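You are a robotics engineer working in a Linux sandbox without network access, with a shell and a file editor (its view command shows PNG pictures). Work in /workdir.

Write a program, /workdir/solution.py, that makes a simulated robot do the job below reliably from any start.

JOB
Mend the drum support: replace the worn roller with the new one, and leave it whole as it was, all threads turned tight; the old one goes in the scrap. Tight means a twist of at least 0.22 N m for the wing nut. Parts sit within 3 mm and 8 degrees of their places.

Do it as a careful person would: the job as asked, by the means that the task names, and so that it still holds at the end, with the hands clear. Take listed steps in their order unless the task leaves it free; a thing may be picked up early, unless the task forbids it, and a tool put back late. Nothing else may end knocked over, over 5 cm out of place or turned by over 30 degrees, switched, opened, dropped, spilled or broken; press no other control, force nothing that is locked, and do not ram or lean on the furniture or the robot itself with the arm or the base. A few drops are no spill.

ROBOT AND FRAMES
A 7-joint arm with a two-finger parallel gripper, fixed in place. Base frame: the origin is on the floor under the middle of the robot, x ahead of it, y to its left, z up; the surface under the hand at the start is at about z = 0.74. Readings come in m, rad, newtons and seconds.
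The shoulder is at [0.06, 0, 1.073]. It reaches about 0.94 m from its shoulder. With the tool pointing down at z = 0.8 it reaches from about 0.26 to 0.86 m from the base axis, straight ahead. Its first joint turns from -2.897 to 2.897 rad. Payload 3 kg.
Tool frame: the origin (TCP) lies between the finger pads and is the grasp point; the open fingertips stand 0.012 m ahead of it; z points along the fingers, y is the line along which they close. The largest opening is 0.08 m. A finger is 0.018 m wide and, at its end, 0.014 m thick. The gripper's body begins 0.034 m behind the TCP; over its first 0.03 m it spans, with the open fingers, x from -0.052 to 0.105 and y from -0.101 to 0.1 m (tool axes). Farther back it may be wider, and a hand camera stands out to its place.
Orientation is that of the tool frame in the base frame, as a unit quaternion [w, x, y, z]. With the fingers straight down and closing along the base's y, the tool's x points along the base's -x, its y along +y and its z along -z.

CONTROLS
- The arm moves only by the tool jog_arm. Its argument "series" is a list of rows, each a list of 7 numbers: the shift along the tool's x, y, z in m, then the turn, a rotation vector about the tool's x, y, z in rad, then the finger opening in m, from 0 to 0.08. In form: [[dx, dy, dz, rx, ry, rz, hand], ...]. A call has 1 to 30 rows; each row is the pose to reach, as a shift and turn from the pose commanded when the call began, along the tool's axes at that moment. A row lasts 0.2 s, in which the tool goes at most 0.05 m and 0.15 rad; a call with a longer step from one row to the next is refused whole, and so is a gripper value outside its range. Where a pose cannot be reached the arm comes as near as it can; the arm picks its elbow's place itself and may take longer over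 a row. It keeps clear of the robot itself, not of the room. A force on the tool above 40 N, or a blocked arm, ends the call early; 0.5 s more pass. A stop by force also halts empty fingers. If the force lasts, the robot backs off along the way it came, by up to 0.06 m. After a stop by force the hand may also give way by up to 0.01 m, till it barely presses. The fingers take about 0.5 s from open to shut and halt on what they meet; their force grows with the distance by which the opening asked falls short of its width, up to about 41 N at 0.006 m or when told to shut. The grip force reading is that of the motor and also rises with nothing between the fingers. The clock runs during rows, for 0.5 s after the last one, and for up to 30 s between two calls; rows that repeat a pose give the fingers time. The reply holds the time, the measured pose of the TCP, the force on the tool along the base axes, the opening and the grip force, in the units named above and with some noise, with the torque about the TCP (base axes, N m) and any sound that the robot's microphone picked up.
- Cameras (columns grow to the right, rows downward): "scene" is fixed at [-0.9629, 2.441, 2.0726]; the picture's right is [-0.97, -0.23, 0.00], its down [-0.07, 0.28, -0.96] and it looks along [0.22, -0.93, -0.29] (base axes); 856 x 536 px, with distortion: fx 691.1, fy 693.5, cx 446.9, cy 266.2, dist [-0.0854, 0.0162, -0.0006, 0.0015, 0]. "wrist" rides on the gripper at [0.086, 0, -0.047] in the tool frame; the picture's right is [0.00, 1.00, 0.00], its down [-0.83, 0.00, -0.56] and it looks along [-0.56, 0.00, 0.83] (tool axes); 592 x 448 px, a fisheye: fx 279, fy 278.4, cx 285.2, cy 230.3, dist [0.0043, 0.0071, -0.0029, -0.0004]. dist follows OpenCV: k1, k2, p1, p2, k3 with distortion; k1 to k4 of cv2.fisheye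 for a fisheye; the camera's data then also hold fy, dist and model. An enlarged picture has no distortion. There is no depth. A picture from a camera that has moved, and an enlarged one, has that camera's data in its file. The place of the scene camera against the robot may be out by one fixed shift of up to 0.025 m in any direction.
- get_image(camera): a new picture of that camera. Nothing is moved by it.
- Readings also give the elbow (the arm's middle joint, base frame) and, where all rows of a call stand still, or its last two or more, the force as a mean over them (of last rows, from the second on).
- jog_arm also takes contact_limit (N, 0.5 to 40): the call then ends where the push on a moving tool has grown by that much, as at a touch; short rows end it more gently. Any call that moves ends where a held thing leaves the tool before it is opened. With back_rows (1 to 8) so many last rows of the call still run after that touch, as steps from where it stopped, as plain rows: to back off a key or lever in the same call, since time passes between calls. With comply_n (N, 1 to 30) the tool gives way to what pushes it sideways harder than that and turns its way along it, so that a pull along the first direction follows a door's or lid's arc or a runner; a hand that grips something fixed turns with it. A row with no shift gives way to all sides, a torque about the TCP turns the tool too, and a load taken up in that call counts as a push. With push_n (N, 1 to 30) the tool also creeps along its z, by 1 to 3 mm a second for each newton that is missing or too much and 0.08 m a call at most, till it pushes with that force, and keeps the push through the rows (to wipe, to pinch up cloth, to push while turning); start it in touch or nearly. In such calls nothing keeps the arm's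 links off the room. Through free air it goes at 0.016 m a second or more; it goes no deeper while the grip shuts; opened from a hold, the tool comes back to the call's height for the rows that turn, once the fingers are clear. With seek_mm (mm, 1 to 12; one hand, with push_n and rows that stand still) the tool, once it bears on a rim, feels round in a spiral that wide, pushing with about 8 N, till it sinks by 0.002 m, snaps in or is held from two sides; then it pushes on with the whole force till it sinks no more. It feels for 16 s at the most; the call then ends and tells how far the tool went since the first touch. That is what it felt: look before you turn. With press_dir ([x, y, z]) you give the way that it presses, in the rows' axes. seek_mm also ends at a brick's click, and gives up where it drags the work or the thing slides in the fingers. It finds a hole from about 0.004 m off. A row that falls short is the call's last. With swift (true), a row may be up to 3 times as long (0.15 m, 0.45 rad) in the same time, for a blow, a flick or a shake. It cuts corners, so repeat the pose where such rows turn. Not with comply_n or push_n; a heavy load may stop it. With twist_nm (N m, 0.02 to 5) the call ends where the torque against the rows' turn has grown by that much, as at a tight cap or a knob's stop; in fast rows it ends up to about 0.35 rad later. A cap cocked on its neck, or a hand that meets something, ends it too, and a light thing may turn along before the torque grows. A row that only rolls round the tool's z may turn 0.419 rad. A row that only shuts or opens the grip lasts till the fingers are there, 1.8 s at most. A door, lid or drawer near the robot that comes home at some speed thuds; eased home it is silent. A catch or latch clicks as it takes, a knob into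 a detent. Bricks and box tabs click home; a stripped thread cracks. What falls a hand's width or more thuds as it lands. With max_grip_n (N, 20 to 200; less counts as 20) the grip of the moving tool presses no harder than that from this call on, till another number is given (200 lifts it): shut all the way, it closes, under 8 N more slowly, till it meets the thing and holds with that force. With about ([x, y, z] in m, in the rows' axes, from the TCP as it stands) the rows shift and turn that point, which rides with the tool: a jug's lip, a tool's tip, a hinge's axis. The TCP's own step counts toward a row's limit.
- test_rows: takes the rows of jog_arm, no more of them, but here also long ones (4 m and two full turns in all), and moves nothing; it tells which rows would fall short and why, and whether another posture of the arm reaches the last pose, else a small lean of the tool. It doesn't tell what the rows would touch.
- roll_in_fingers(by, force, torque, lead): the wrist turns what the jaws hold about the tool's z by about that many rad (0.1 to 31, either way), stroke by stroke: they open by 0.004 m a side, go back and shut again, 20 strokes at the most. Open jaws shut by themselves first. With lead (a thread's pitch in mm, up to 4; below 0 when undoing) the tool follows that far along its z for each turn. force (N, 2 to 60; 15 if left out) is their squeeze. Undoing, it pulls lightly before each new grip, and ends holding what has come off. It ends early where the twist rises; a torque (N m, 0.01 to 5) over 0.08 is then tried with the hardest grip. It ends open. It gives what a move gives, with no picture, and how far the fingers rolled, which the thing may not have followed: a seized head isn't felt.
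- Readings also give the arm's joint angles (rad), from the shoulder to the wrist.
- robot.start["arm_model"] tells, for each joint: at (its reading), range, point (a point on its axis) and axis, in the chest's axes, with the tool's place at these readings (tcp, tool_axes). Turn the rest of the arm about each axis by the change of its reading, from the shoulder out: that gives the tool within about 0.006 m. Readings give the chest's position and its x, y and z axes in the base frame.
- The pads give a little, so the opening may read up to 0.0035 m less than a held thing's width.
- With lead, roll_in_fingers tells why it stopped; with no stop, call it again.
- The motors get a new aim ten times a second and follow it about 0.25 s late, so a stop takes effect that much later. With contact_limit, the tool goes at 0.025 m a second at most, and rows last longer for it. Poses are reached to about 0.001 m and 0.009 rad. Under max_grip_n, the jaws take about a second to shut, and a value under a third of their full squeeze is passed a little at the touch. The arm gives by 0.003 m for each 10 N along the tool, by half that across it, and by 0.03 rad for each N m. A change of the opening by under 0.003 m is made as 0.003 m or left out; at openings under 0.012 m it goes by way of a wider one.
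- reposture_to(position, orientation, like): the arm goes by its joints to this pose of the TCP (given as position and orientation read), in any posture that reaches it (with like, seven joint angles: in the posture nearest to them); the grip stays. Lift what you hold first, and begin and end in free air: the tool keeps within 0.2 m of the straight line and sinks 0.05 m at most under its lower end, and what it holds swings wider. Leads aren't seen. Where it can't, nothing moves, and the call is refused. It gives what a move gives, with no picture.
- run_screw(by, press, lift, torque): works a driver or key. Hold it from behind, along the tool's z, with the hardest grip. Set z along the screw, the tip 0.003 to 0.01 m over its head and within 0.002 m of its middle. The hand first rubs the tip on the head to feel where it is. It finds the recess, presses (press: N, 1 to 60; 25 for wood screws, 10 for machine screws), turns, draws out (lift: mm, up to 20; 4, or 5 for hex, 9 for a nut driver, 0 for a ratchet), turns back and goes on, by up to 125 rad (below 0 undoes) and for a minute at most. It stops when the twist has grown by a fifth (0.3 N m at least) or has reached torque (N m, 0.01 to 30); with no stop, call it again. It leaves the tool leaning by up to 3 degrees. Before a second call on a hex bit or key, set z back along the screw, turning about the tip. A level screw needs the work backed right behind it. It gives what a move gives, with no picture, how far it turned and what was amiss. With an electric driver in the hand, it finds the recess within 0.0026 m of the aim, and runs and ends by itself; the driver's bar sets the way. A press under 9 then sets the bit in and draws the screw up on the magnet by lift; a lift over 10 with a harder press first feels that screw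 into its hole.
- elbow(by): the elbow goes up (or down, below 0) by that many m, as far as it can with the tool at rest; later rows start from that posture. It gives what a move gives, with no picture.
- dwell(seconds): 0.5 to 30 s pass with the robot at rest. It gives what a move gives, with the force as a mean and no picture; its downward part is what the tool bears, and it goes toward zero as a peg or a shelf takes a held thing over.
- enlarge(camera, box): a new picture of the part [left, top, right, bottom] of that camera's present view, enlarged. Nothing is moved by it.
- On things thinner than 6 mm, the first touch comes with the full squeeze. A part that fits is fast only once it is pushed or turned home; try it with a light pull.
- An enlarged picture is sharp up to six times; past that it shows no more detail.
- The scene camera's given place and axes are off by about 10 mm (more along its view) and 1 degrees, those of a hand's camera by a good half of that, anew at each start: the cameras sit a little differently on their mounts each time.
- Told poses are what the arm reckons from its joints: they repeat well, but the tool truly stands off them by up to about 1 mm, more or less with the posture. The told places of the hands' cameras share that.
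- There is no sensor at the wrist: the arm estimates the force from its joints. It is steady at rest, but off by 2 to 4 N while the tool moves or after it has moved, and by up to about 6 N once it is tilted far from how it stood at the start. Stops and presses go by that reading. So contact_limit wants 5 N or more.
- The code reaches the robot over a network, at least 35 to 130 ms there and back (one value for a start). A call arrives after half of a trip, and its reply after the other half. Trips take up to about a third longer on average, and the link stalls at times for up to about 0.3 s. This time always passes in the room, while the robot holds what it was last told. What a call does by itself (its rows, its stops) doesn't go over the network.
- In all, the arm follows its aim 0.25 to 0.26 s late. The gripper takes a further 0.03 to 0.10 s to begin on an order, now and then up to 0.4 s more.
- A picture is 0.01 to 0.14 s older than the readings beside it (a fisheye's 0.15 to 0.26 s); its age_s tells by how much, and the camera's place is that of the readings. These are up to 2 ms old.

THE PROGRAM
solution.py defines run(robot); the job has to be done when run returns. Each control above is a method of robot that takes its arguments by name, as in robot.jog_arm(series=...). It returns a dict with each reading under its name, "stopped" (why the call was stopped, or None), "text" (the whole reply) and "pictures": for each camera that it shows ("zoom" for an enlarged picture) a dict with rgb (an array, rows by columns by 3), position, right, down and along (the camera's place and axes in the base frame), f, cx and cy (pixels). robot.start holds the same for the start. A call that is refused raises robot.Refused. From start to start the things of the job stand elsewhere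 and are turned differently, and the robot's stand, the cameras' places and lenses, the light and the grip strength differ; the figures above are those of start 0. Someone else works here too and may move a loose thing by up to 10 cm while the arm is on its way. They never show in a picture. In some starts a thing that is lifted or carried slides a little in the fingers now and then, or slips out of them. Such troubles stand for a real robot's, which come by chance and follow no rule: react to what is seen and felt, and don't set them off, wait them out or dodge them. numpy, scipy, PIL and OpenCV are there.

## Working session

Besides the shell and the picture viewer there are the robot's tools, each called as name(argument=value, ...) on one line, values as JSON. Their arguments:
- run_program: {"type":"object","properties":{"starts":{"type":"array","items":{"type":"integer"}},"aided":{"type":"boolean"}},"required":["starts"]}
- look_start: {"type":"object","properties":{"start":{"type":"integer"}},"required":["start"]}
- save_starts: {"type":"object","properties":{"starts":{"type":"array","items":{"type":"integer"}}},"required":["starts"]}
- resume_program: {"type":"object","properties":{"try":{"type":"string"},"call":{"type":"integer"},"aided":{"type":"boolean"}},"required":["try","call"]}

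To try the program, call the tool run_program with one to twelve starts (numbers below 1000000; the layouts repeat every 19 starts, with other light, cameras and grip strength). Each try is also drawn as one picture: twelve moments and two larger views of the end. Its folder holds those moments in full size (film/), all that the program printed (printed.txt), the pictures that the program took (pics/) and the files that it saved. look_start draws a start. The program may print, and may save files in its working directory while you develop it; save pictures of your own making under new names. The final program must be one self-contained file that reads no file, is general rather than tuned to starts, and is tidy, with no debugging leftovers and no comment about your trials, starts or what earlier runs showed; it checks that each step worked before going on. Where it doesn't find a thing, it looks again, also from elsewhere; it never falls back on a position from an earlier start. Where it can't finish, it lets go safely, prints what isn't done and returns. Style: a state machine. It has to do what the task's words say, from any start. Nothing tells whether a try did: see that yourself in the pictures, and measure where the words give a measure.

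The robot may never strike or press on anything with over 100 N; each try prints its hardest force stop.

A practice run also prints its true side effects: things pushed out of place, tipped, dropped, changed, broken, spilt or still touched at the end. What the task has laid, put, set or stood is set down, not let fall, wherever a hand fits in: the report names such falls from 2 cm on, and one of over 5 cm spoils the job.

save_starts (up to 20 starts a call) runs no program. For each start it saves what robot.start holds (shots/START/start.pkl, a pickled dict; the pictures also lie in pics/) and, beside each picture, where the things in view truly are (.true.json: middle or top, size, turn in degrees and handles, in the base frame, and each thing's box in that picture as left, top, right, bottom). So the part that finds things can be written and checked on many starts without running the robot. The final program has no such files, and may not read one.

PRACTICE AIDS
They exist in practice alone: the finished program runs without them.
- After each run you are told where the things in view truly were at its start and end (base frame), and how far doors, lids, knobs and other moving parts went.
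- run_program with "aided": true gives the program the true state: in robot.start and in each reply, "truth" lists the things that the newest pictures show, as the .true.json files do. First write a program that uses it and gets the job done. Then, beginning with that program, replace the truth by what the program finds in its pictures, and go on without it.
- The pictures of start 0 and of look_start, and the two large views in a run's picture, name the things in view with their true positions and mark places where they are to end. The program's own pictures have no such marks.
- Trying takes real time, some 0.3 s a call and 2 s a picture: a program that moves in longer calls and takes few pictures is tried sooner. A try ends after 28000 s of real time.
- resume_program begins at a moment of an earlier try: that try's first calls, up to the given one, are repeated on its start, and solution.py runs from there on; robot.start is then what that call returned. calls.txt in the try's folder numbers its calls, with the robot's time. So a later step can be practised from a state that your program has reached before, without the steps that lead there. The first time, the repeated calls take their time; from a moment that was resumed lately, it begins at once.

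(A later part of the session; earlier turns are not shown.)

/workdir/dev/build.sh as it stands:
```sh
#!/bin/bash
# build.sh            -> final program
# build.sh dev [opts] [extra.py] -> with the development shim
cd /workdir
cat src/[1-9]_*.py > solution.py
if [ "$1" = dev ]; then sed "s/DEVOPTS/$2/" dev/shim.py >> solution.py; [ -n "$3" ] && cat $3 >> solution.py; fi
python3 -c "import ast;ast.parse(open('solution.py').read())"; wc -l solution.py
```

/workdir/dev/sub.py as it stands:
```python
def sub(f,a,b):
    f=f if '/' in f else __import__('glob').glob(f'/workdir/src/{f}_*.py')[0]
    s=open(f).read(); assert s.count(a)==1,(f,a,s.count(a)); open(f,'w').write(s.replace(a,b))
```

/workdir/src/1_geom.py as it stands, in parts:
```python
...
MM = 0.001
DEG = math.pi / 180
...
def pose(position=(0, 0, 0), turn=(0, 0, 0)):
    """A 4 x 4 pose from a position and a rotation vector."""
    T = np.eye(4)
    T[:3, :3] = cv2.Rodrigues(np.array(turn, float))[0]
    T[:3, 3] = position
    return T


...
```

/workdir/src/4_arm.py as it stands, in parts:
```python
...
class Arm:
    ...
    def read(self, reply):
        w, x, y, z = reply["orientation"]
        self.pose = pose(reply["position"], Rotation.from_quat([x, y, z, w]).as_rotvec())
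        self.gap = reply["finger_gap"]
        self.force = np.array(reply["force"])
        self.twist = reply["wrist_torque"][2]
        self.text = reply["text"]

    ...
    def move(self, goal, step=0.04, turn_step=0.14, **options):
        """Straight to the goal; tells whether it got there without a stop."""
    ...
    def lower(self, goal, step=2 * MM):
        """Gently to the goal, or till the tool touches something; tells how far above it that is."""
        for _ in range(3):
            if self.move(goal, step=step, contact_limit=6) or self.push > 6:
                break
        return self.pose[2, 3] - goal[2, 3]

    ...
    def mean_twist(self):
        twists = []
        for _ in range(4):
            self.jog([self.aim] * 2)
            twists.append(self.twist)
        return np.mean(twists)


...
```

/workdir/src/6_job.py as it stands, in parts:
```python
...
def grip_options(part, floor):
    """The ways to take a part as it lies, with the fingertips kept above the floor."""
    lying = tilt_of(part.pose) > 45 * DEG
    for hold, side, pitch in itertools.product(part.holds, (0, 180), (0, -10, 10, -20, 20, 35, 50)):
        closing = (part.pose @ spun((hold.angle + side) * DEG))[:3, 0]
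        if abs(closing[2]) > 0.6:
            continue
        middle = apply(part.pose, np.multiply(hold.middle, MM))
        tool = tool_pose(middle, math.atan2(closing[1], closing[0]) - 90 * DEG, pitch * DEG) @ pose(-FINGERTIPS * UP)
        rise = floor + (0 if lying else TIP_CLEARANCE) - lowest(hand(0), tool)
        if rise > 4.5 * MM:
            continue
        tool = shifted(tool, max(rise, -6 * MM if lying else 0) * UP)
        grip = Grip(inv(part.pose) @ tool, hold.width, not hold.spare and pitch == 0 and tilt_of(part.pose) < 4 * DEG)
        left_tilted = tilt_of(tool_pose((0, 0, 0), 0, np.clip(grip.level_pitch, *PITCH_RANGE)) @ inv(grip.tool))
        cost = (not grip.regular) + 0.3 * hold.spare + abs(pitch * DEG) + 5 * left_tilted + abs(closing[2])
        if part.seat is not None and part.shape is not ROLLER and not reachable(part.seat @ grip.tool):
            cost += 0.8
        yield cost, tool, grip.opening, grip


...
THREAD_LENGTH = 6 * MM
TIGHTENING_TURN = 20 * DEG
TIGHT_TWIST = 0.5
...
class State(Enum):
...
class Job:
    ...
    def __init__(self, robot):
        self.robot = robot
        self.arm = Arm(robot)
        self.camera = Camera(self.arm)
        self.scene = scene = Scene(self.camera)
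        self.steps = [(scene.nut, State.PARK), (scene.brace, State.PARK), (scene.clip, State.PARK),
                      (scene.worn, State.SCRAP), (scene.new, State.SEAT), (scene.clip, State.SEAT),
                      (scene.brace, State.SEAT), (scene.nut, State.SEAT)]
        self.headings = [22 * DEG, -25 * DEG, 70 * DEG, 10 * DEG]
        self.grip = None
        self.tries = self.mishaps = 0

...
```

```bash
cd /workdir && cat dev/shim.py && cat dev/lib.py && cat dev/sub.py && nproc && ls runs
```

```text
# ================= development shim (not part of the final program) =================
import pickle, re, os
OPT = dict(DEVOPTS)
_LOG = open('trace.txt', 'w')
def _log(*a): print(*a, file=_LOG, flush=True)
_NAMES={'wing nut':(NUT,.012),'shaft brace':(BRACE,.005),'triangle clip':(CLIP,.004),'roller':(ROLLER,.012),'worn roller':(ROLLER,.012),'scrap tray':(TRAY,.014)}
class _Robot:
    def __init__(s, r): s.r=r; s.start=r.start; s.Refused=r.Refused; s.n=0; s.truth=r.start.get('truth') or []; s.k=0; s.tag=''; s.t=0
    def __getattr__(s, name):
        def f(**kw):
            rep=getattr(s.r,name)(**kw); s.n+=1; s.truth=rep.get('truth') or s.truth; s.t=rep.get('time_s',s.t)
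            if rep.get('pictures'):
                P=list(rep['pictures'].values())[0]; s.k+=1; A=s.job.arm
                if OPT.get('save',1):
                    pickle.dump(dict(P,tcp=A.pose[:3,3],R=A.pose[:3,:3],gap=A.gap,truth=rep.get('truth'),err=s.job.camera.error),open(f'{s.k:03d}_{s.tag}.pkl','wb'))
                _log(f'      pic {s.k} call {s.n}')
            else:
                opts={k:v for k,v in kw.items() if k!='series'}; heard=re.findall(r'heard[^\n]*',rep['text'])
                if opts or rep['stopped'] or heard or 'out of reach' in rep['text'] or OPT.get('all'):
                    _log(f"      #{s.n} {opts} p{rep['position']} F{rep['force']} T{rep['wrist_torque'][2]} gap{rep['finger_gap']} {(rep['stopped'] or '')[:50]} {heard} {'REACH' if 'out of reach' in rep['text'] else ''}")
            return rep
        return f
def _err(R, thing, T):
    c=apply(T,thing.shape.middle+(np.array([.0005,0,0]) if thing.shape is CLIP else 0))
    L=[t for t in R.truth if t['name'] in _NAMES and _NAMES[t['name']][0] is thing.shape]
    s=f"{thing.name} {c.round(4)} yaw{yaw_of(T)/DEG:.0f} tilt{tilt_of(T)/DEG:.1f}"
    if L:
        t=min(L,key=lambda t:np.linalg.norm(c-t['centre'])); s+=f" err{((c-t['centre'])*1000).round(1)} dyaw{wrap(yaw_of(T)/DEG-t['yaw']-90,thing.rests[0][1]):.1f} ttilt{t['tilt']}"
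    return s
def run(robot):
    R=_Robot(robot); job=Job(R); R.job=job; sc=job.scene
    def wrapm(obj,name,after=None,before=None):
        f=getattr(obj,name)
        def g(*a,**k):
            if before: before(*a)
            r=f(*a,**k)
            if after: after(r,*a)
            return r
        setattr(obj,name,g)
    for st in State:
        if st is not State.END:
            def before(st=st):
                R.tag=st.name.lower()+('_'+job.part.name.split()[0] if job.steps else ''); _log(f'{R.tag} call {R.n} t{R.t} p{job.arm.pose[:3,3].round(4)} gap{job.arm.gap} push{job.arm.push:.1f}')
            wrapm(job,st.name.lower(),before=before)
    wrapm(job,'recover',before=lambda m:_log('MISHAP',m))
    wrapm(sc,'measure_station',lambda r:_log('  station',r,sc.station[:3,3].round(4),round(yaw_of(sc.station)/DEG,2),'cam',(sc.camera.error[:3,3]*1000).round(1),(rotvec(sc.camera.error)/DEG).round(2),[t['centre'] for t in R.truth if t['name']=='worn roller']))
    wrapm(sc,'confirm',lambda r,th,g:_log('  confirm',_err(R,th,r) if r is not None else ('NONE',g[:3,3].round(3))))
    wrapm(sc,'matches',lambda r,th,v,st,rad,*a:_log('    match',rad,[_err(R,th,T) for T in r[:2]]))
    _w=globals()['warmth']
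    def w(*a):
        r=_w(*a); R.q[-1:]=[R.q[-1]+1j*round(r,2)] if R.q else []; return r
    globals()['warmth']=w
    _ref=globals()['refine']
    def ref(*a,**k):
        T,q=_ref(*a,**k); R.q.append(round(float(q),2)); return T,q
    R.q=[]; globals()['refine']=ref
    for o,n in((sc,'confirm'),(sc,'matches'),(job,'see_grip'),(sc,'measure_station'),(sc,'find_support')):
        def aft(r,*a):
            if R.q: _log('      q',sorted(R.q,key=lambda q:-q.real)[:6] if len(R.q)>18 else R.q); R.q=[]
        wrapm(o,n,aft)
    def g0(): R.g0=job.grip.tool.copy()
    def g1(r):
        d=inv(job.grip.tool)[:3,3]-inv(R.g0)[:3,3]
        _log('  grip',(d*1000).round(1),(rotvec(inv(job.grip.tool)@R.g0)/DEG).round(1),_err(R,job.part,job.arm.pose@inv(job.grip.tool)))
    wrapm(job,'see_grip',g1,g0)
    wrapm(job.arm,'mean_twist',lambda r:_log('  twist',round(r,2),[t['yaw'] for t in R.truth if t['name']=='wing nut']))
    if 'INJECT' in globals(): INJECT(job,R,wrapm)
    job.run()
    print('calls',R.n,'pics',R.k,'t',R.t)
import pickle,glob,json,time,sys,os,re
for _f in sorted(glob.glob('/workdir/src/[1-9]_*.py')): exec(compile(open(_f).read(),_f,'exec'))
def loadv(f,err=None,gap=None):
    P=pickle.load(open(f,'rb')); T=np.eye(4); T[:3,:3]=P['R']; T[:3,3]=P['tcp']
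    v=View(P,P.get('err',np.eye(4)) if err is None else err); v.fingers=[(hand(round(1000*P.get('gap',gap or 0.08))),T)]; v.truth=P.get('truth'); v.tool=T; return v
def truestation(v):
    w=[t for t in v.truth if t['name']=='worn roller'][0]
    return flat([*w['centre'][:2],.74],math.radians(w['yaw']+90))
NAMES={'wing nut':(NUT,.012),'shaft brace':(BRACE,.005),'triangle clip':(CLIP,.004),'roller':(ROLLER,.012),'worn roller':(ROLLER,.012),'scrap tray':(TRAY,.014)}
def truepose(t):
    k,h=NAMES[t['name']]; T=flat([*t['centre'][:2],t['centre'][2]-h],math.radians(t['yaw']+90))
    if k is CLIP: T=T@pose((-.003,0,0))
    return k,T
def draw(v,targets,others=(),zoom=1,col=(0,255,255)):
    im=cv2.resize(v.rgb[...,::-1],None,fx=zoom,fy=zoom,interpolation=cv2.INTER_CUBIC)
    for sh,T in targets:
        i=v.edges(sh,T,list(targets)+list(others))
        for p in v.project(apply(T,sh.points[i])):
            if abs(p).max()<5000: cv2.circle(im,(int(((p[0]+.5)*zoom-.5)*16),int(((p[1]+.5)*zoom-.5)*16)),12,col,-1,cv2.LINE_AA,4)
    return im
def mont(ims,cols,w=592,path='/tmp/m.png'):
    ims=[cv2.resize(i,(w,int(i.shape[0]*w/i.shape[1])),interpolation=cv2.INTER_AREA) for i in ims]; h=max(i.shape[0] for i in ims)
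    ims=[np.pad(i,((0,h-i.shape[0]),(0,0),(0,0))) for i in ims]; ims+=[ims[0]*0]*(-len(ims)%cols)
    cv2.imwrite(path,np.vstack([np.hstack(ims[k:k+cols]) for k in range(0,len(ims),cols)]))
def sub(f,a,b):
    f=f if '/' in f else __import__('glob').glob(f'/workdir/src/{f}_*.py')[0]
    s=open(f).read(); assert s.count(a)==1,(f,a,s.count(a)); open(f,'w').write(s.replace(a,b))
2
002_start0
003_start0
004_start0
005_start0
006_start0
007_start0
008_start0
009_start1
009_start3
009_start6
010_start3
011_start13
011_start2
011_start3
011_start4
011_start5
011_start7
011_start8
011_start9
012_start13
012_start2
013_start2
014_start2
```

```bash
cd /workdir && cut -c1-200 runs/014_start2/trace.txt | head -150
```

```text
survey_wing call 0 t0 p[ 0.5593 -0.0166  1.0473] gap0.0799 push0.0
      pic 1 call 2
      pic 2 call 4
      q [(0.58+0.1j)]
measure_wing call 4 t5.9 p[0.5527 0.0503 1.0731] gap0.0799 push-3.0
      pic 3 call 7
      pic 4 call 10
      pic 5 call 13
      pic 6 call 16
      pic 7 call 18
      pic 8 call 21
  station True [ 0.6109 -0.03    0.7399] 0.0 cam [-6.4  0.   0.8] [-0.52  0.35  0.23] [[0.61, -0.03, 0.764]]
      q [0.77, 0.3, 0.81, 0.38, 0.74, 0.36, 0.31, 0.7, 0.35, 0.26, 0.79, 0.26, 0.3, 0.77, 0.37, 0.38]
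      pic 9 call 24
    match 0.45 ['scrap tray [0.6097 0.3319 0.7518] yaw90 tilt3.4 err[-0.3  1.9 -2.2] dyaw-0.3 ttilt0', 'scrap tray [0.6103 0.3328 0.7491] yaw0 tilt1.9 err[ 0.3  2.8 -4.9] dyaw0.4 ttilt0']
      q [(0.98+0j), (0.78+0j), (0.75+0.39j), (0.67+0.39j), (0.67-0.02j), (0.65-0.02j)]
      pic 10 call 27
    match 0.015 ['scrap tray [0.6123 0.3295 0.7542] yaw90 tilt3.3 err[ 2.3 -0.5  0.2] dyaw-0.4 ttilt0', 'scrap tray [0.6113 0.3343 0.7509] yaw178 tilt5.6 err[ 1.3  4.3 -3.1] dyaw-1.9 ttilt0']
      q [(0.86+0.45j), (0.64+0.46j), 0.42, (0.61+0.37j), 0.28]
      pic 11 call 30
  confirm scrap tray [0.6117 0.3292 0.7533] yaw90 tilt0.9 err[ 1.7 -0.8 -0.7] dyaw0.0 ttilt0
      q [0.81]
      pic 12 call 33
    match 0.45 ['new roller [ 0.7135 -0.1677  0.7487] yaw1 tilt0.9 err[ 0.5 -0.7 -3.3] dyaw-0.2 ttilt0']
      q [(0.96+0.03j), (0.76+0j), (0.75+0j), (0.56+0j), 0.53, 0.49]
      pic 13 call 36
    match 0.015 ['new roller [ 0.7137 -0.1671  0.7509] yaw1 tilt0.4 err[ 0.7 -0.1 -1.1] dyaw0.2 ttilt0']
      q [(0.84+0j)]
      pic 14 call 39
  confirm new roller [ 0.7135 -0.167   0.7513] yaw0 tilt0.1 err[ 0.5 -0.  -0.7] dyaw0.4 ttilt0
      q [0.85]
next_step_wing call 39 t62.0 p[ 0.7147 -0.1606  0.8508] gap0.0799 push-0.1
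      pic 15 call 42
check_wing call 42 t66.2 p[0.5685 0.0464 1.0725] gap0.0799 push0.5
      pic 16 call 45
    match 0.015 ['wing nut [ 0.6108 -0.0301  0.8046] yaw0 tilt0.2 err[ 0.8 -0.1 -0.4] dyaw0.2 ttilt0', 'wing nut [ 0.6107 -0.0301  0.8047] yaw-180 tilt0.2 err[ 0.7 -0.1 -0.3] dyaw0.1 ttilt0']
      q [(0.85-0.02j), 0.36, 0.38, (0.84-0.02j), 0.4]
      pic 17 call 48
  confirm wing nut [ 0.6108 -0.0301  0.8043] yaw0 tilt0.2 err[ 0.8 -0.1 -0.7] dyaw0.2 ttilt0
      q [0.84]
pick_wing call 48 t73.8 p[ 0.6108 -0.0235  0.8843] gap0.0799 push-0.4
      #53 {'contact_limit': 6} p[0.6116, -0.0301, 0.8243] F[-0.3, -0.1, 0.0] T-0.01 gap0.0562  [] 
unscrew_wing call 54 t83.6 p[ 0.6116 -0.03    0.8245] gap0.0346 push2.2
lift_wing call 119 t182.3 p[ 0.6107 -0.0301  0.8287] gap0.0349 push-1.6
park_wing call 120 t184.3 p[ 0.6112 -0.0301  0.8482] gap0.0349 push-1.3
      pic 18 call 123
      q [0.87, 0.88, 0.23]
  grip [ 0.2 -0.   0.3] [-0.4  0.6 -0.6] wing nut [ 0.5104 -0.19    0.7765] yaw-22 tilt0.6 err[ 0.4  0.  -0.5] dyaw0.0 ttilt0
      #126 {'contact_limit': 6} p[0.5114, -0.1898, 0.7654] F[0.8, 0.3, 0.4] T0.07 gap0.0349 stopped in row 8: the force on the tool changed by [] 
      #127 {'contact_limit': 6} p[0.511, -0.19, 0.7654] F[0.0, 0.7, 0.3] T0.05 gap0.0349 stopped in row 3: the force on the tool changed by [] 
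      #128 {'contact_limit': 6} p[0.511, -0.19, 0.7653] F[-0.3, 1.0, 0.0] T0.05 gap0.0349 stopped in row 3: the force on the tool changed by [] 
release_wing call 128 t194.9 p[ 0.511  -0.19    0.7653] gap0.0349 push1.3
check_wing call 130 t197.1 p[ 0.5108 -0.1898  0.7956] gap0.0461 push0.0
      pic 19 call 134
    match 0.015 ['wing nut [ 0.5106 -0.1899  0.7521] yaw-22 tilt0.2 err[0.6 0.1 0.1] dyaw0.0 ttilt0', 'wing nut [ 0.5106 -0.1899  0.7521] yaw158 tilt0.2 err[0.6 0.1 0.1] dyaw-0.0 ttilt0']
      q [(0.9-0.06j), (0.89-0.06j), 0.51, 0.43, 0.43]
      pic 20 call 137
  confirm wing nut [ 0.5107 -0.1899  0.7517] yaw-22 tilt0.1 err[ 0.7  0.1 -0.3] dyaw-0.0 ttilt0
      q [0.89]
next_step_brace call 137 t204.2 p[ 0.5131 -0.1826  0.85  ] gap0.0461 push0.0
      pic 21 call 140
check_brace call 140 t207.9 p[0.568  0.0455 1.0726] gap0.0461 push0.3
      pic 22 call 143
    match 0.015 ['brace [ 0.6349 -0.03    0.7955] yaw0 tilt0.2 err[-0.1 -0.   0.5] dyaw0.1 ttilt0', 'brace [ 0.6352 -0.03    0.7951] yaw-180 tilt0.5 err[0.2 0.  0.1] dyaw0.1 ttilt0']
      q [(0.84-0.02j), (0.84-0.02j), (0.57-0.02j), (0.57-0.02j), 0.27]
      pic 23 call 145
  confirm brace [ 0.6358 -0.03    0.7949] yaw0 tilt0.5 err[ 0.8  0.  -0.1] dyaw0.1 ttilt0
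      q [0.8]
pick_brace call 145 t215.0 p[ 0.6349 -0.0237  0.8758] gap0.0461 push-0.5
      #149 {'contact_limit': 6} p[0.6365, -0.031, 0.8049] F[0.2, 1.8, -0.1] T0.13 gap0.0461  [] 
lift_brace call 150 t224.0 p[ 0.6364 -0.0307  0.805 ] gap0.0256 push1.6
park_brace call 151 t226.0 p[ 0.6361 -0.03    0.825 ] gap0.0256 push-3.1
      pic 24 call 155
      q [0.84, 0.66, 0.6]
  grip [ 0.8 -0.2 -0.1] [-0.3  0.   0. ] brace [ 0.5909 -0.19    0.7697] yaw-20 tilt0.0 err[ 0.9  0.  -0.3] dyaw0.3 ttilt0
      #157 {'contact_limit': 6} p[0.5925, -0.19, 0.7551] F[-1.5, 2.2, 1.5] T0.15 gap0.0256 stopped in row 8: the force on the tool changed by [] 
      #158 {'contact_limit': 6} p[0.5923, -0.1905, 0.755] F[-0.3, 3.3, 0.0] T0.05 gap0.0256 stopped in row 4: the force on the tool changed by [] 
      #159 {'contact_limit': 6} p[0.5921, -0.1897, 0.7552] F[-0.4, 2.4, 0.1] T0.06 gap0.0256 stopped in row 3: the force on the tool changed by [] 
release_brace call 159 t235.9 p[ 0.5921 -0.1897  0.7552] gap0.0256 push1.9
check_brace call 161 t238.1 p[ 0.5924 -0.1902  0.7849] gap0.0364 push0.3
      pic 25 call 164
    match 0.015 ['brace [ 0.5916 -0.1897  0.7448] yaw160 tilt0.5 err[ 0.6 -0.7 -0.2] dyaw0.4 ttilt0', 'brace [ 0.5916 -0.1897  0.7448] yaw-20 tilt0.5 err[ 0.6 -0.7 -0.2] dyaw0.4 ttilt0']
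      q [(0.93-0.02j), (0.94-0.02j), (0.64-0.03j), 0.23, 0.24]
      pic 26 call 167
  confirm brace [ 0.5916 -0.1898  0.7446] yaw160 tilt0.4 err[ 0.6 -0.8 -0.4] dyaw0.3 ttilt0
      q [0.89]
next_step_clip call 167 t244.5 p[ 0.594  -0.1833  0.8504] gap0.0364 push0.4
      pic 27 call 170
check_clip call 170 t248.3 p[0.5679 0.0457 1.0732] gap0.0364 push1.0
      pic 28 call 173
    match 0.015 ['clip [ 0.6092 -0.0274  0.7796] yaw120 tilt0.7 err[-3.8  2.6 -0.4] dyaw0.1 ttilt0', 'clip [ 0.6138 -0.0301  0.7796] yaw0 tilt0.6 err[ 0.8 -0.1 -0.4] dyaw0.1 ttilt0']
      q [(0.92+0j), (0.94+0j), 0.32, 0.3, 0.28]
      pic 29 call 176
  confirm clip [ 0.6091 -0.0274  0.7799] yaw120 tilt0.3 err[-3.9  2.6 -0.1] dyaw0.1 ttilt0
      q [0.91]
pick_clip call 176 t256.0 p[ 0.6095 -0.0215  0.8605] gap0.0364 push0.7
      #180 {'contact_limit': 6} p[0.6096, -0.0321, 0.7909] F[-1.0, 2.1, -0.4] T0.07 gap0.0526  [] 
lift_clip call 181 t266.3 p[ 0.6096 -0.0322  0.7909] gap0.0302 push-1.8
      #182 {} p[0.6098, -0.032, 0.8111] F[-2.1, 0.3, -1.3] T0.07 gap0.0302  ['heard: pop'] 
park_clip call 182 t268.3 p[ 0.6098 -0.032   0.8111] gap0.0302 push-2.7
      pic 30 call 186
      q [0.82, 0.29, 0.31]
  grip [-0.4 -0.2  0.2] [-0.5 -0.4  0.1] clip [0.4716 0.1302 0.768 ] yaw93 tilt0.8 err[ 0.6  1.2 -1. ] dyaw-0.2 ttilt0
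      #189 {'contact_limit': 6} p[0.4728, 0.1261, 0.7547] F[0.8, 0.9, -0.3] T0.12 gap0.0302 stopped in row 9: the force on the tool changed by [] 
      #190 {'contact_limit': 6} p[0.4728, 0.126, 0.7547] F[0.9, 0.6, -0.3] T0.16 gap0.0302 stopped in row 2: the force on the tool changed by [] 
      #191 {'contact_limit': 6} p[0.4728, 0.126, 0.7546] F[1.0, 1.0, -0.8] T0.17 gap0.0302 stopped in row 3: the force on the tool changed by [] 
release_clip call 191 t280.3 p[0.4728 0.126  0.7546] gap0.0302 push0.6
check_clip call 193 t282.5 p[0.4732 0.1262 0.7845] gap0.0425 push1.0
      pic 31 call 197
    match 0.015 ['clip [0.4704 0.1306 0.7432] yaw92 tilt0.8 err[ 0.4  0.6 -0.8] dyaw0.3 ttilt0', 'clip [0.4679 0.1258 0.7431] yaw-148 tilt0.8 err[-2.1 -4.2 -0.9] dyaw0.3 ttilt0']
      q [(0.95+0j), (0.95+0j), 0.46, 0.38, 0.33]
      pic 32 call 199
  confirm clip [0.4704 0.1306 0.7434] yaw92 tilt0.1 err[ 0.4  0.6 -0.6] dyaw0.2 ttilt0
      q [0.92]
next_step_worn call 199 t290.1 p[0.4684 0.1365 0.8503] gap0.0425 push1.2
check_worn call 199 t290.1 p[0.4684 0.1365 0.8503] gap0.0425 push1.2
      pic 33 call 202
    match 0.015 ['worn roller [ 0.6108 -0.03    0.7627] yaw1 tilt0.4 err[ 0.8 -0.  -1.3] dyaw-0.4 ttilt0']
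      q [(0.91+0.14j)]
      pic 34 call 205
  confirm worn roller [ 0.6107 -0.03    0.763 ] yaw1 tilt0.2 err[ 0.7 -0.  -1. ] dyaw-0.2 ttilt0
      q [0.89]
pick_worn call 205 t299.3 p[ 0.611  -0.0232  0.8504] gap0.0425 push0.4
      #210 {'contact_limit': 6} p[0.6112, -0.0299, 0.7767] F[-0.1, 2.5, -0.2] T0.09 gap0.0785  [] 
lift_worn call 211 t309.7 p[ 0.6113 -0.0299  0.7767] gap0.0569 push1.5
scrap_worn call 212 t311.7 p[ 0.6108 -0.0299  0.7975] gap0.0569 push0.9
      pic 35 call 216
    match 0.12 ['scrap tray [0.6097 0.3289 0.754 ] yaw0 tilt0.1 err[-0.3 -1.1  0. ] dyaw0.1 ttilt0', 'scrap tray [0.6097 0.3289 0.754 ] yaw90 tilt0.1 err[-0.3 -1.1  0. ] dyaw0.1 ttilt0']
      q [(0.9+0.39j), (0.9+0.39j), 0.39, 0.23, 0.23]
      #220 {'contact_limit': 6} p[0.6101, 0.3291, 0.7687] F[-0.3, -0.9, 1.7] T0.24 gap0.0569 stopped in row 9: the force on the tool changed by [] 
      #221 {'contact_limit': 6} p[0.6101, 0.3293, 0.7687] F[0.0, 1.5, 0.4] T0.17 gap0.0569 stopped in row 3: the force on the tool changed by [] 
      #222 {'contact_limit': 6} p[0.6101, 0.3292, 0.7687] F[0.4, 1.4, -0.9] T0.2 gap0.0569 stopped in row 3: the force on the tool changed by [] 
release_worn call 222 t326.4 p[0.6101 0.3292 0.7687] gap0.0569 push0.0
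check_worn call 224 t328.4 p[0.61   0.3287 0.7982] gap0.068 push0.0
      pic 36 call 228
    match 0.015 ['worn roller [0.6098 0.3291 0.7546] yaw45 tilt0.5 err[ 0.8  0.1 -1.4] dyaw0.4 ttilt0']
      q [(0.92+0.14j)]
      pic 37 call 231
  confirm worn roller [0.6096 0.329  0.755 ] yaw46 tilt0.1 err[ 0.6 -0.  -1. ] dyaw-0.1 ttilt0
      q [0.89]
next_step_new call 231 t335.8 p[0.6065 0.3344 0.8501] gap0.068 push0.0
check_new call 231 t335.8 p[0.6065 0.3344 0.8501] gap0.068 push0.0
      pic 38 call 234
    match 0.015 ['new roller [ 0.7136 -0.1669  0.7506] yaw1 tilt0.4 err[ 0.6  0.1 -1.4] dyaw0.1 ttilt0']
      q [(0.86+0j), 0.28]
      pic 39 call 237
  confirm new roller [ 0.7135 -0.1669  0.7507] yaw1 tilt0.3 err[ 0.5  0.1 -1.3] dyaw0.3 ttilt0
      q [0.86]
pick_new call 237 t345.8 p[ 0.7147 -0.1607  0.8502] gap0.068 push0.7
      pic 40 call 240
```

```bash
cd /workdir && ls runs/014_start2 | grep -v pkl; cut -c1-170 runs/014_start2/trace.txt | tail -n 75; cat runs/014_start2/printed.txt
```

```text
calls.txt
film
film.png
pics
printed.txt
solution.py
trace.txt
      q [(0.91-0.02j), (0.92-0.02j), (0.64-0.03j), 0.27, 0.25]
      pic 56 call 319
  confirm brace [ 0.5914 -0.1899  0.7452] yaw160 tilt0.5 err[ 0.4 -0.9  0.2] dyaw0.4 ttilt0
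      q [0.9]
pick_brace call 319 t457.3 p[ 0.594  -0.1837  0.8501] gap0.0425 push3.2
      pic 57 call 322
    match 0.006 ['brace [ 0.5913 -0.1896  0.7447] yaw-20 tilt0.1 err[ 0.3 -0.6 -0.3] dyaw0.4 ttilt0']
      q [(0.82-0.02j)]
      #325 {'contact_limit': 6} p[0.5912, -0.1895, 0.7544] F[0.4, 2.1, 0.8] T0.13 gap0.0464  [] 
lift_brace call 326 t468.6 p[ 0.5912 -0.1895  0.7545] gap0.0256 push0.9
seat_brace call 327 t470.6 p[ 0.591  -0.1893  0.775 ] gap0.0256 push0.6
      pic 58 call 331
      q [0.84, 0.58, 0.57]
  grip [-0.6 -0.2 -0.5] [-0.1 -0.5 -0. ] brace [ 0.6368 -0.0295  0.819 ] yaw-0 tilt0.5 err[ 0.8 -0.5 -0. ] dyaw-0.1 ttilt0
      #334 {'contact_limit': 6} p[0.6351, -0.0295, 0.8109] F[0.9, 0.4, -1.5] T0.01 gap0.0256 stopped in row 7: the force on the tool changed by [] 
      #335 {'contact_limit': 6} p[0.6356, -0.0294, 0.8046] F[2.6, 1.9, 1.7] T0.13 gap0.0256 stopped in row 4: the force on the tool changed by [] 
      #336 {'contact_limit': 6} p[0.6351, -0.0298, 0.8046] F[0.8, 2.3, 2.0] T0.1 gap0.0256 stopped in row 2: the force on the tool changed by [] 
release_brace call 336 t481.5 p[ 0.6351 -0.0298  0.8046] gap0.0256 push3.4
check_brace call 338 t483.7 p[ 0.6345 -0.03    0.8345] gap0.0364 push0.3
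      pic 59 call 342
    match 0.015 ['brace [ 0.6353 -0.03    0.7949] yaw-0 tilt0.5 err[ 0.3 -0.  -0.1] dyaw-0.1 ttilt0', 'brace [ 0.6353 -0.03    0.7949] yaw180 tilt0.6 err[ 0.3 -0.  -0.1] 
      q [(0.87-0.03j), (0.86-0.03j), (0.58-0.02j), (0.57-0.02j), 0.29]
      pic 60 call 345
  confirm brace [ 0.6356 -0.0301  0.7955] yaw-0 tilt0.4 err[ 0.6 -0.1  0.5] dyaw-0.1 ttilt0
      q [0.77]
next_step_wing call 345 t490.8 p[ 0.6358 -0.0228  0.8753] gap0.0364 push0.3
check_wing call 345 t490.8 p[ 0.6358 -0.0228  0.8753] gap0.0364 push0.3
      pic 61 call 348
    match 0.015 ['wing nut [ 0.5106 -0.1898  0.7519] yaw-22 tilt0.3 err[ 0.6  0.2 -0.1] dyaw0.0 ttilt0', 'wing nut [ 0.5106 -0.1898  0.7519] yaw158 tilt0.3 err[ 0.6  0.2 
      q [(0.88-0.06j), (0.88-0.06j), 0.45, 0.5, 0.47]
      pic 62 call 351
  confirm wing nut [ 0.5108 -0.1898  0.7514] yaw-22 tilt0.4 err[ 0.8  0.2 -0.6] dyaw0.0 ttilt0
      q [0.89]
pick_wing call 351 t500.1 p[ 0.5136 -0.1841  0.8503] gap0.0364 push1.1
      pic 63 call 354
    match 0.006 ['wing nut [ 0.5109 -0.1896  0.7515] yaw-22 tilt0.1 err[ 0.9  0.4 -0.5] dyaw0.0 ttilt0']
      q [(0.93-0.03j)]
      #357 {'contact_limit': 6} p[0.5111, -0.1901, 0.7588] F[-0.2, 2.4, 1.2] T0.2 gap0.0335  [] 
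lift_wing call 358 t513.1 p[ 0.5111 -0.1901  0.7588] gap0.0115 push-0.2
seat_wing call 359 t515.1 p[ 0.5105 -0.1901  0.778 ] gap0.0115 push-4.9
      pic 64 call 364
      q [0.89, 0.47, 0.49]
  grip [ 1.4 -0.2  0.1] [-0.4  0.5  0.4] wing nut [ 0.6118 -0.0306  0.8254] yaw-160 tilt0.0 err[ 0.8 -0.6 -0.6] dyaw-0.0 ttilt1
      #367 {'contact_limit': 6} p[0.6104, -0.0291, 0.8176] F[-1.0, 1.9, 2.1] T0.01 gap0.0115 stopped in row 6: the force on the tool changed by [] 
      #368 {'contact_limit': 6} p[0.6104, -0.0291, 0.8176] F[-0.5, 2.0, 1.9] T-0.02 gap0.0115 stopped in row 2: the force on the tool changed by [] 
      #369 {'contact_limit': 6} p[0.6104, -0.0291, 0.8176] F[-0.2, 1.6, 2.0] T0.0 gap0.0115 stopped in row 2: the force on the tool changed by [] 
tighten_wing call 369 t530.6 p[ 0.6104 -0.0291  0.8176] gap0.0115 push3.2
      #370 {'twist_nm': 0.45} p[0.6107, -0.0307, 0.8173] F[1.9, -3.8, 0.4] T0.0 gap0.0115  [] 
      #377 {'twist_nm': 0.45} p[0.6107, -0.0309, 0.8138] F[1.9, -2.6, -0.7] T0.05 gap0.0119  [] 
      #382 {'twist_nm': 0.45} p[0.6107, -0.0303, 0.814] F[1.8, 1.7, -1.0] T0.11 gap0.0119  [] 
      #386 {'twist_nm': 0.45} p[0.6108, -0.0308, 0.8141] F[0.7, 0.1, -0.9] T-0.01 gap0.0119  [] 
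      #391 {'twist_nm': 0.45} p[0.6106, -0.0312, 0.8129] F[1.9, 0.2, -1.5] T0.07 gap0.0119  [] 
      #396 {'twist_nm': 0.45} p[0.6107, -0.0299, 0.8128] F[3.1, 3.7, -0.6] T0.02 gap0.0119  [] 
      #401 {'twist_nm': 0.45} p[0.6108, -0.0299, 0.814] F[-0.6, 4.1, -0.9] T0.08 gap0.0115  [] 
      #406 {'twist_nm': 0.45} p[0.6106, -0.0306, 0.8141] F[1.8, -2.4, 0.7] T0.02 gap0.0115  [] 
      #411 {'twist_nm': 0.45} p[0.6109, -0.0308, 0.814] F[-2.5, -2.8, 1.7] T0.11 gap0.0112  [] 
      #416 {'twist_nm': 0.45} p[0.6108, -0.0305, 0.8138] F[0.1, 2.1, -1.0] T0.05 gap0.0112  [] 
      #420 {'twist_nm': 0.45} p[0.6107, -0.03, 0.8139] F[0.3, 1.0, 0.3] T0.0 gap0.0112  [] 
      #424 {'twist_nm': 0.45} p[0.6108, -0.0304, 0.8143] F[-0.5, 0.2, 1.0] T0.12 gap0.0112  [] 
      #429 {'twist_nm': 0.45} p[0.6106, -0.0305, 0.8138] F[0.0, 1.1, 0.3] T0.04 gap0.0112 stopped in row 4: the torque grew by the amount as [] 
  twist 0.06 [-91.0]
  twist 0.19 [-91.0]
  twist 0.38 [-93.0]
  twist 0.43 [-97.0]
  twist 0.56 [-101.0]
release_wing call 453 t664.9 p[ 0.6107 -0.0301  0.8139] gap0.0115 push1.5
check_wing call 455 t667.1 p[ 0.6109 -0.03    0.8439] gap0.0234 push-1.6
      pic 65 call 459
    match 0.015 ['wing nut [ 0.6107 -0.0302  0.8043] yaw169 tilt0.1 err[ 0.7 -0.2 -0.7] dyaw0.1 ttilt0']
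      q [0.32, (0.87-0.02j), 0.46, 0.37, 0.38]
      pic 66 call 462
  confirm wing nut [ 0.6108 -0.0301  0.8041] yaw169 tilt0.1 err[ 0.8 -0.1 -0.9] dyaw-0.0 ttilt0
      q [0.85]
next_step call 462 t675.4 p[ 0.6111 -0.0243  0.8846] gap0.0234 push0.1
finish call 462 t675.4 p[ 0.6111 -0.0243  0.8846] gap0.0234 push0.1
new roller: it is not where it was
The new roller is fitted and made fast; the worn one is in the scrap tray.
calls 463 pics 66 t 677.4
```

```bash
cd /workdir && df -h . | tail -1 && du -sh runs && python3 - <<'E'
exec(open('dev/sub.py').read())
sub('4','''        for _ in range(3):
            if self.move(goal, step=step, contact_limit=6) or self.push > 6:
                break
''','''        for _ in range(4):
            before = self.pose[2, 3]
            if self.move(goal, step=step, contact_limit=6) or before - self.pose[2, 3] < 0.7 * MM:
                break
''')
sub('6','cost = (not grip.regular) + 0.3','cost = 2 * (not grip.regular) + 0.3')
sub('6','TIGHTENING_TURN = 20 * DEG','TIGHTENING_TURN = 28 * DEG')
sub('6','''(scene.brace, State.SEAT), (scene.nut, State.SEAT)]''','''(scene.brace, State.SEAT), (scene.nut, State.SEAT), (scene.worn, State.SCRAP)]''')
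E
dev/build.sh dev ""
```

```text
/dev/vda        252G  2.4G   79G   3% /
931M	runs
1454 solution.py
```

run_program(starts=[1,4,5,9,12,13], aided=true)

```text
start 1: the program ran to its end; ended at 677 s after 459 calls; force stops 0; side effects: none; picture: runs/015_start1/film.png
truly, at the start (base frame, m): roller middle [0.66, 0.03, 0.764], turned -90.0 degrees; shaft brace middle [0.685, 0.03, 0.795], turned -90.0 degrees; roller middle [0.651, -0.339, 0.752], turned -74.0 degrees; shaft brace middle [0.685, -0.13, 0.795], turned -90.0 degrees; triangle clip middle [0.663, 0.03, 0.78], turned -90.0 degrees; wing nut middle [0.66, 0.03, 0.805], turned -90.0 degrees; triangle clip middle [0.663, -0.13, 0.78], turned -90.0 degrees; wing nut middle [0.66, -0.13, 0.805], turned -90.0 degrees; worn roller middle [0.66, -0.13, 0.764], turned -90.0 degrees; scrap top [0.66, 0.23, 0.744], turned -90.0 degrees
truly, at the end (base frame, m): roller middle [0.66, 0.03, 0.764], turned -90.0 degrees; shaft brace middle [0.685, 0.03, 0.795], turned -90.0 degrees; roller middle [0.66, -0.13, 0.764], turned -50.0 degrees; shaft brace middle [0.685, -0.13, 0.795], turned -90.0 degrees; triangle clip middle [0.663, 0.03, 0.78], turned -90.0 degrees; wing nut middle [0.66, 0.03, 0.805], turned -90.0 degrees; triangle clip middle [0.663, -0.13, 0.78], turned -89.0 degrees; wing nut middle [0.66, -0.13, 0.805], turned 74.0 degrees; worn roller middle [0.658, 0.23, 0.756], turned -75.0 degrees; scrap top [0.66, 0.23, 0.744], turned -90.0 degrees; scrap tray middle [0.66, 0.23, 0.754], turned -90.0 degrees
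The new roller is fitted and made fast; the worn one is in the scrap tray.
calls 459 pics 65 t 676.8

start 4: the program ran to its end; ended at 644 s after 449 calls; force stops 1, the hardest at 40 N; side effects: none; picture: runs/015_start4/film.png
truly, at the start (base frame, m): roller middle [0.61, 0.03, 0.764], turned -90.0 degrees; shaft brace middle [0.635, 0.03, 0.795], turned -90.0 degrees; roller middle [0.73, -0.11, 0.752], turned -65.0 degrees; shaft brace middle [0.635, -0.13, 0.795], turned -90.0 degrees; triangle clip middle [0.613, 0.03, 0.78], turned -90.0 degrees; wing nut middle [0.61, 0.03, 0.805], turned -90.0 degrees; triangle clip middle [0.613, -0.13, 0.78], turned -90.0 degrees; wing nut middle [0.61, -0.13, 0.805], turned -90.0 degrees; worn roller middle [0.61, -0.13, 0.764], turned -90.0 degrees; scrap top [0.61, 0.23, 0.744], turned -90.0 degrees
truly, at the end (base frame, m): roller middle [0.61, 0.03, 0.764], turned -90.0 degrees; shaft brace middle [0.635, 0.03, 0.795], turned -90.0 degrees; roller middle [0.609, -0.13, 0.764], turned -65.0 degrees; shaft brace middle [0.635, -0.13, 0.795], turned -90.0 degrees; triangle clip middle [0.613, 0.03, 0.78], turned -90.0 degrees; wing nut middle [0.61, 0.03, 0.805], turned -90.0 degrees; worn roller middle [0.61, 0.228, 0.756], turned -75.0 degrees; scrap top [0.61, 0.23, 0.744], turned -90.0 degrees; scrap tray middle [0.61, 0.23, 0.754], turned -90.0 degrees
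The new roller is fitted and made fast; the worn one is in the scrap tray.
calls 449 pics 63 t 643.7

start 5: the program ran to its end; ended at 672 s after 462 calls; force stops 0; side effects: none; picture: runs/015_start5/film.png
truly, at the start (base frame, m): roller middle [0.61, 0.03, 0.764], turned -90.0 degrees; shaft brace middle [0.635, 0.03, 0.795], turned -90.0 degrees; roller middle [0.539, -0.312, 0.752], turned -163.0 degrees; shaft brace middle [0.635, -0.13, 0.795], turned -90.0 degrees; triangle clip middle [0.613, 0.03, 0.78], turned -90.0 degrees; wing nut middle [0.61, 0.03, 0.805], turned -90.0 degrees; triangle clip middle [0.613, -0.13, 0.78], turned -90.0 degrees; wing nut middle [0.61, -0.13, 0.805], turned -90.0 degrees; worn roller middle [0.61, -0.13, 0.764], turned -90.0 degrees; scrap top [0.61, 0.23, 0.744], turned -90.0 degrees
truly, at the end (base frame, m): roller middle [0.61, 0.03, 0.764], turned -90.0 degrees; shaft brace middle [0.635, 0.03, 0.795], turned -90.0 degrees; roller middle [0.61, -0.13, 0.764], turned -152.0 degrees; shaft brace middle [0.635, -0.13, 0.795], turned -90.0 degrees; triangle clip middle [0.613, 0.03, 0.78], turned -90.0 degrees; wing nut middle [0.61, 0.03, 0.805], turned -90.0 degrees; triangle clip middle [0.613, -0.13, 0.78], turned -89.0 degrees; wing nut middle [0.61, -0.13, 0.805], turned -92.0 degrees; worn roller middle [0.609, 0.228, 0.756], turned -30.0 degrees; scrap top [0.611, 0.23, 0.744], turned -90.0 degrees; scrap tray middle [0.611, 0.23, 0.754], turned -90.0 degrees; leaflet middle [0.822, 0.004, 0.873], turned -94.0 degrees
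brace: it is not where it was
The new roller is fitted and made fast; the worn one is in the scrap tray.
calls 462 pics 68 t 672.0

start 9: the program ran to its end; ended at 690 s after 498 calls; force stops 0; side effects: none; picture: runs/015_start9/film.png
truly, at the start (base frame, m): roller middle [0.481, 0.523, 0.764], turned -45.0 degrees; shaft brace middle [0.498, 0.541, 0.795], turned -45.0 degrees; roller middle [0.651, 0.249, 0.752], turned 122.0 degrees; shaft brace middle [0.612, 0.428, 0.795], turned -45.0 degrees; triangle clip middle [0.483, 0.525, 0.78], turned -45.0 degrees; wing nut middle [0.481, 0.523, 0.805], turned -45.0 degrees; triangle clip middle [0.596, 0.412, 0.78], turned -45.0 degrees; wing nut middle [0.594, 0.41, 0.805], turned -45.0 degrees; worn roller middle [0.594, 0.41, 0.764], turned -45.0 degrees; scrap top [0.339, 0.665, 0.744], turned -45.0 degrees
truly, at the end (base frame, m): roller middle [0.481, 0.523, 0.764], turned -45.0 degrees; shaft brace middle [0.498, 0.541, 0.795], turned -45.0 degrees; roller middle [0.593, 0.41, 0.764], turned 139.0 degrees; shaft brace middle [0.612, 0.427, 0.795], turned -45.0 degrees; triangle clip middle [0.483, 0.525, 0.78], turned -45.0 degrees; wing nut middle [0.481, 0.523, 0.805], turned -45.0 degrees; triangle clip middle [0.596, 0.412, 0.78], turned -45.0 degrees; wing nut middle [0.594, 0.41, 0.805], turned 100.0 degrees; worn roller middle [0.339, 0.662, 0.756], turned -30.0 degrees; scrap top [0.339, 0.665, 0.744], turned -45.0 degrees; scrap tray middle [0.339, 0.665, 0.754], turned -45.0 degrees
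The new roller is fitted and made fast; the worn one is in the scrap tray.
calls 498 pics 64 t 689.5

start 12: the program ran to its end; ended at 660 s after 452 calls; force stops 0; side effects: none; picture: runs/015_start12/film.png
truly, at the start (base frame, m): roller middle [0.445, 0.559, 0.764], turned -45.0 degrees; shaft brace middle [0.463, 0.576, 0.795], turned -45.0 degrees; roller middle [0.419, 0.441, 0.752], turned -109.0 degrees; shaft brace middle [0.576, 0.463, 0.795], turned -45.0 degrees; triangle clip middle [0.447, 0.561, 0.78], turned -45.0 degrees; wing nut middle [0.445, 0.559, 0.805], turned -45.0 degrees; triangle clip middle [0.56, 0.447, 0.78], turned -45.0 degrees; wing nut middle [0.559, 0.446, 0.805], turned -45.0 degrees; worn roller middle [0.559, 0.446, 0.764], turned -45.0 degrees; scrap top [0.304, 0.7, 0.744], turned -45.0 degrees; scrap tray middle [0.304, 0.7, 0.754], turned -45.0 degrees
truly, at the end (base frame, m): roller middle [0.445, 0.559, 0.764], turned -45.0 degrees; shaft brace middle [0.463, 0.576, 0.795], turned -45.0 degrees; roller middle [0.558, 0.446, 0.764], turned -109.0 degrees; shaft brace middle [0.576, 0.462, 0.795], turned -45.0 degrees; triangle clip middle [0.447, 0.561, 0.78], turned -45.0 degrees; wing nut middle [0.445, 0.559, 0.805], turned -45.0 degrees; triangle clip middle [0.56, 0.447, 0.78], turned -44.0 degrees; worn roller middle [0.304, 0.699, 0.756], turned 0.0 degrees; scrap top [0.304, 0.701, 0.744], turned -45.0 degrees; scrap tray middle [0.304, 0.701, 0.754], turned -45.0 degrees; leaflet middle [0.694, 0.757, 0.873], turned -46.0 degrees
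clip: it is not where it was
The new roller is fitted and made fast; the worn one is in the scrap tray.
calls 452 pics 68 t 659.6

start 13: the program ran to its end; ended at 675 s after 500 calls; force stops 0; side effects: none; picture: runs/015_start13/film.png
truly, at the start (base frame, m): roller middle [0.516, 0.629, 0.764], turned -45.0 degrees; shaft brace middle [0.534, 0.647, 0.795], turned -45.0 degrees; roller middle [0.721, 0.396, 0.752], turned 51.0 degrees; shaft brace middle [0.647, 0.534, 0.795], turned -45.0 degrees; triangle clip middle [0.518, 0.631, 0.78], turned -45.0 degrees; wing nut middle [0.516, 0.629, 0.805], turned -45.0 degrees; triangle clip middle [0.631, 0.518, 0.78], turned -45.0 degrees; wing nut middle [0.629, 0.516, 0.805], turned -45.0 degrees; worn roller middle [0.629, 0.516, 0.764], turned -45.0 degrees; scrap top [0.375, 0.771, 0.744], turned -45.0 degrees
truly, at the end (base frame, m): roller middle [0.516, 0.629, 0.764], turned -45.0 degrees; shaft brace middle [0.534, 0.647, 0.795], turned -45.0 degrees; roller middle [0.629, 0.516, 0.764], turned 65.0 degrees; shaft brace middle [0.569, 0.396, 0.745], turned -7.0 degrees; triangle clip middle [0.518, 0.631, 0.78], turned -45.0 degrees; wing nut middle [0.516, 0.629, 0.805], turned -45.0 degrees; triangle clip middle [0.631, 0.518, 0.78], turned -45.0 degrees; wing nut middle [0.509, 0.457, 0.752], turned 70.0 degrees; worn roller middle [0.36, 0.757, 0.756], turned -45.0 degrees; scrap top [0.375, 0.772, 0.744], turned -45.0 degrees
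Stopped, as the brace will not go where it should. Not done: fitting the brace; fitting the wing nut; scrapping the worn roller
calls 500 pics 85 t 675.4
```

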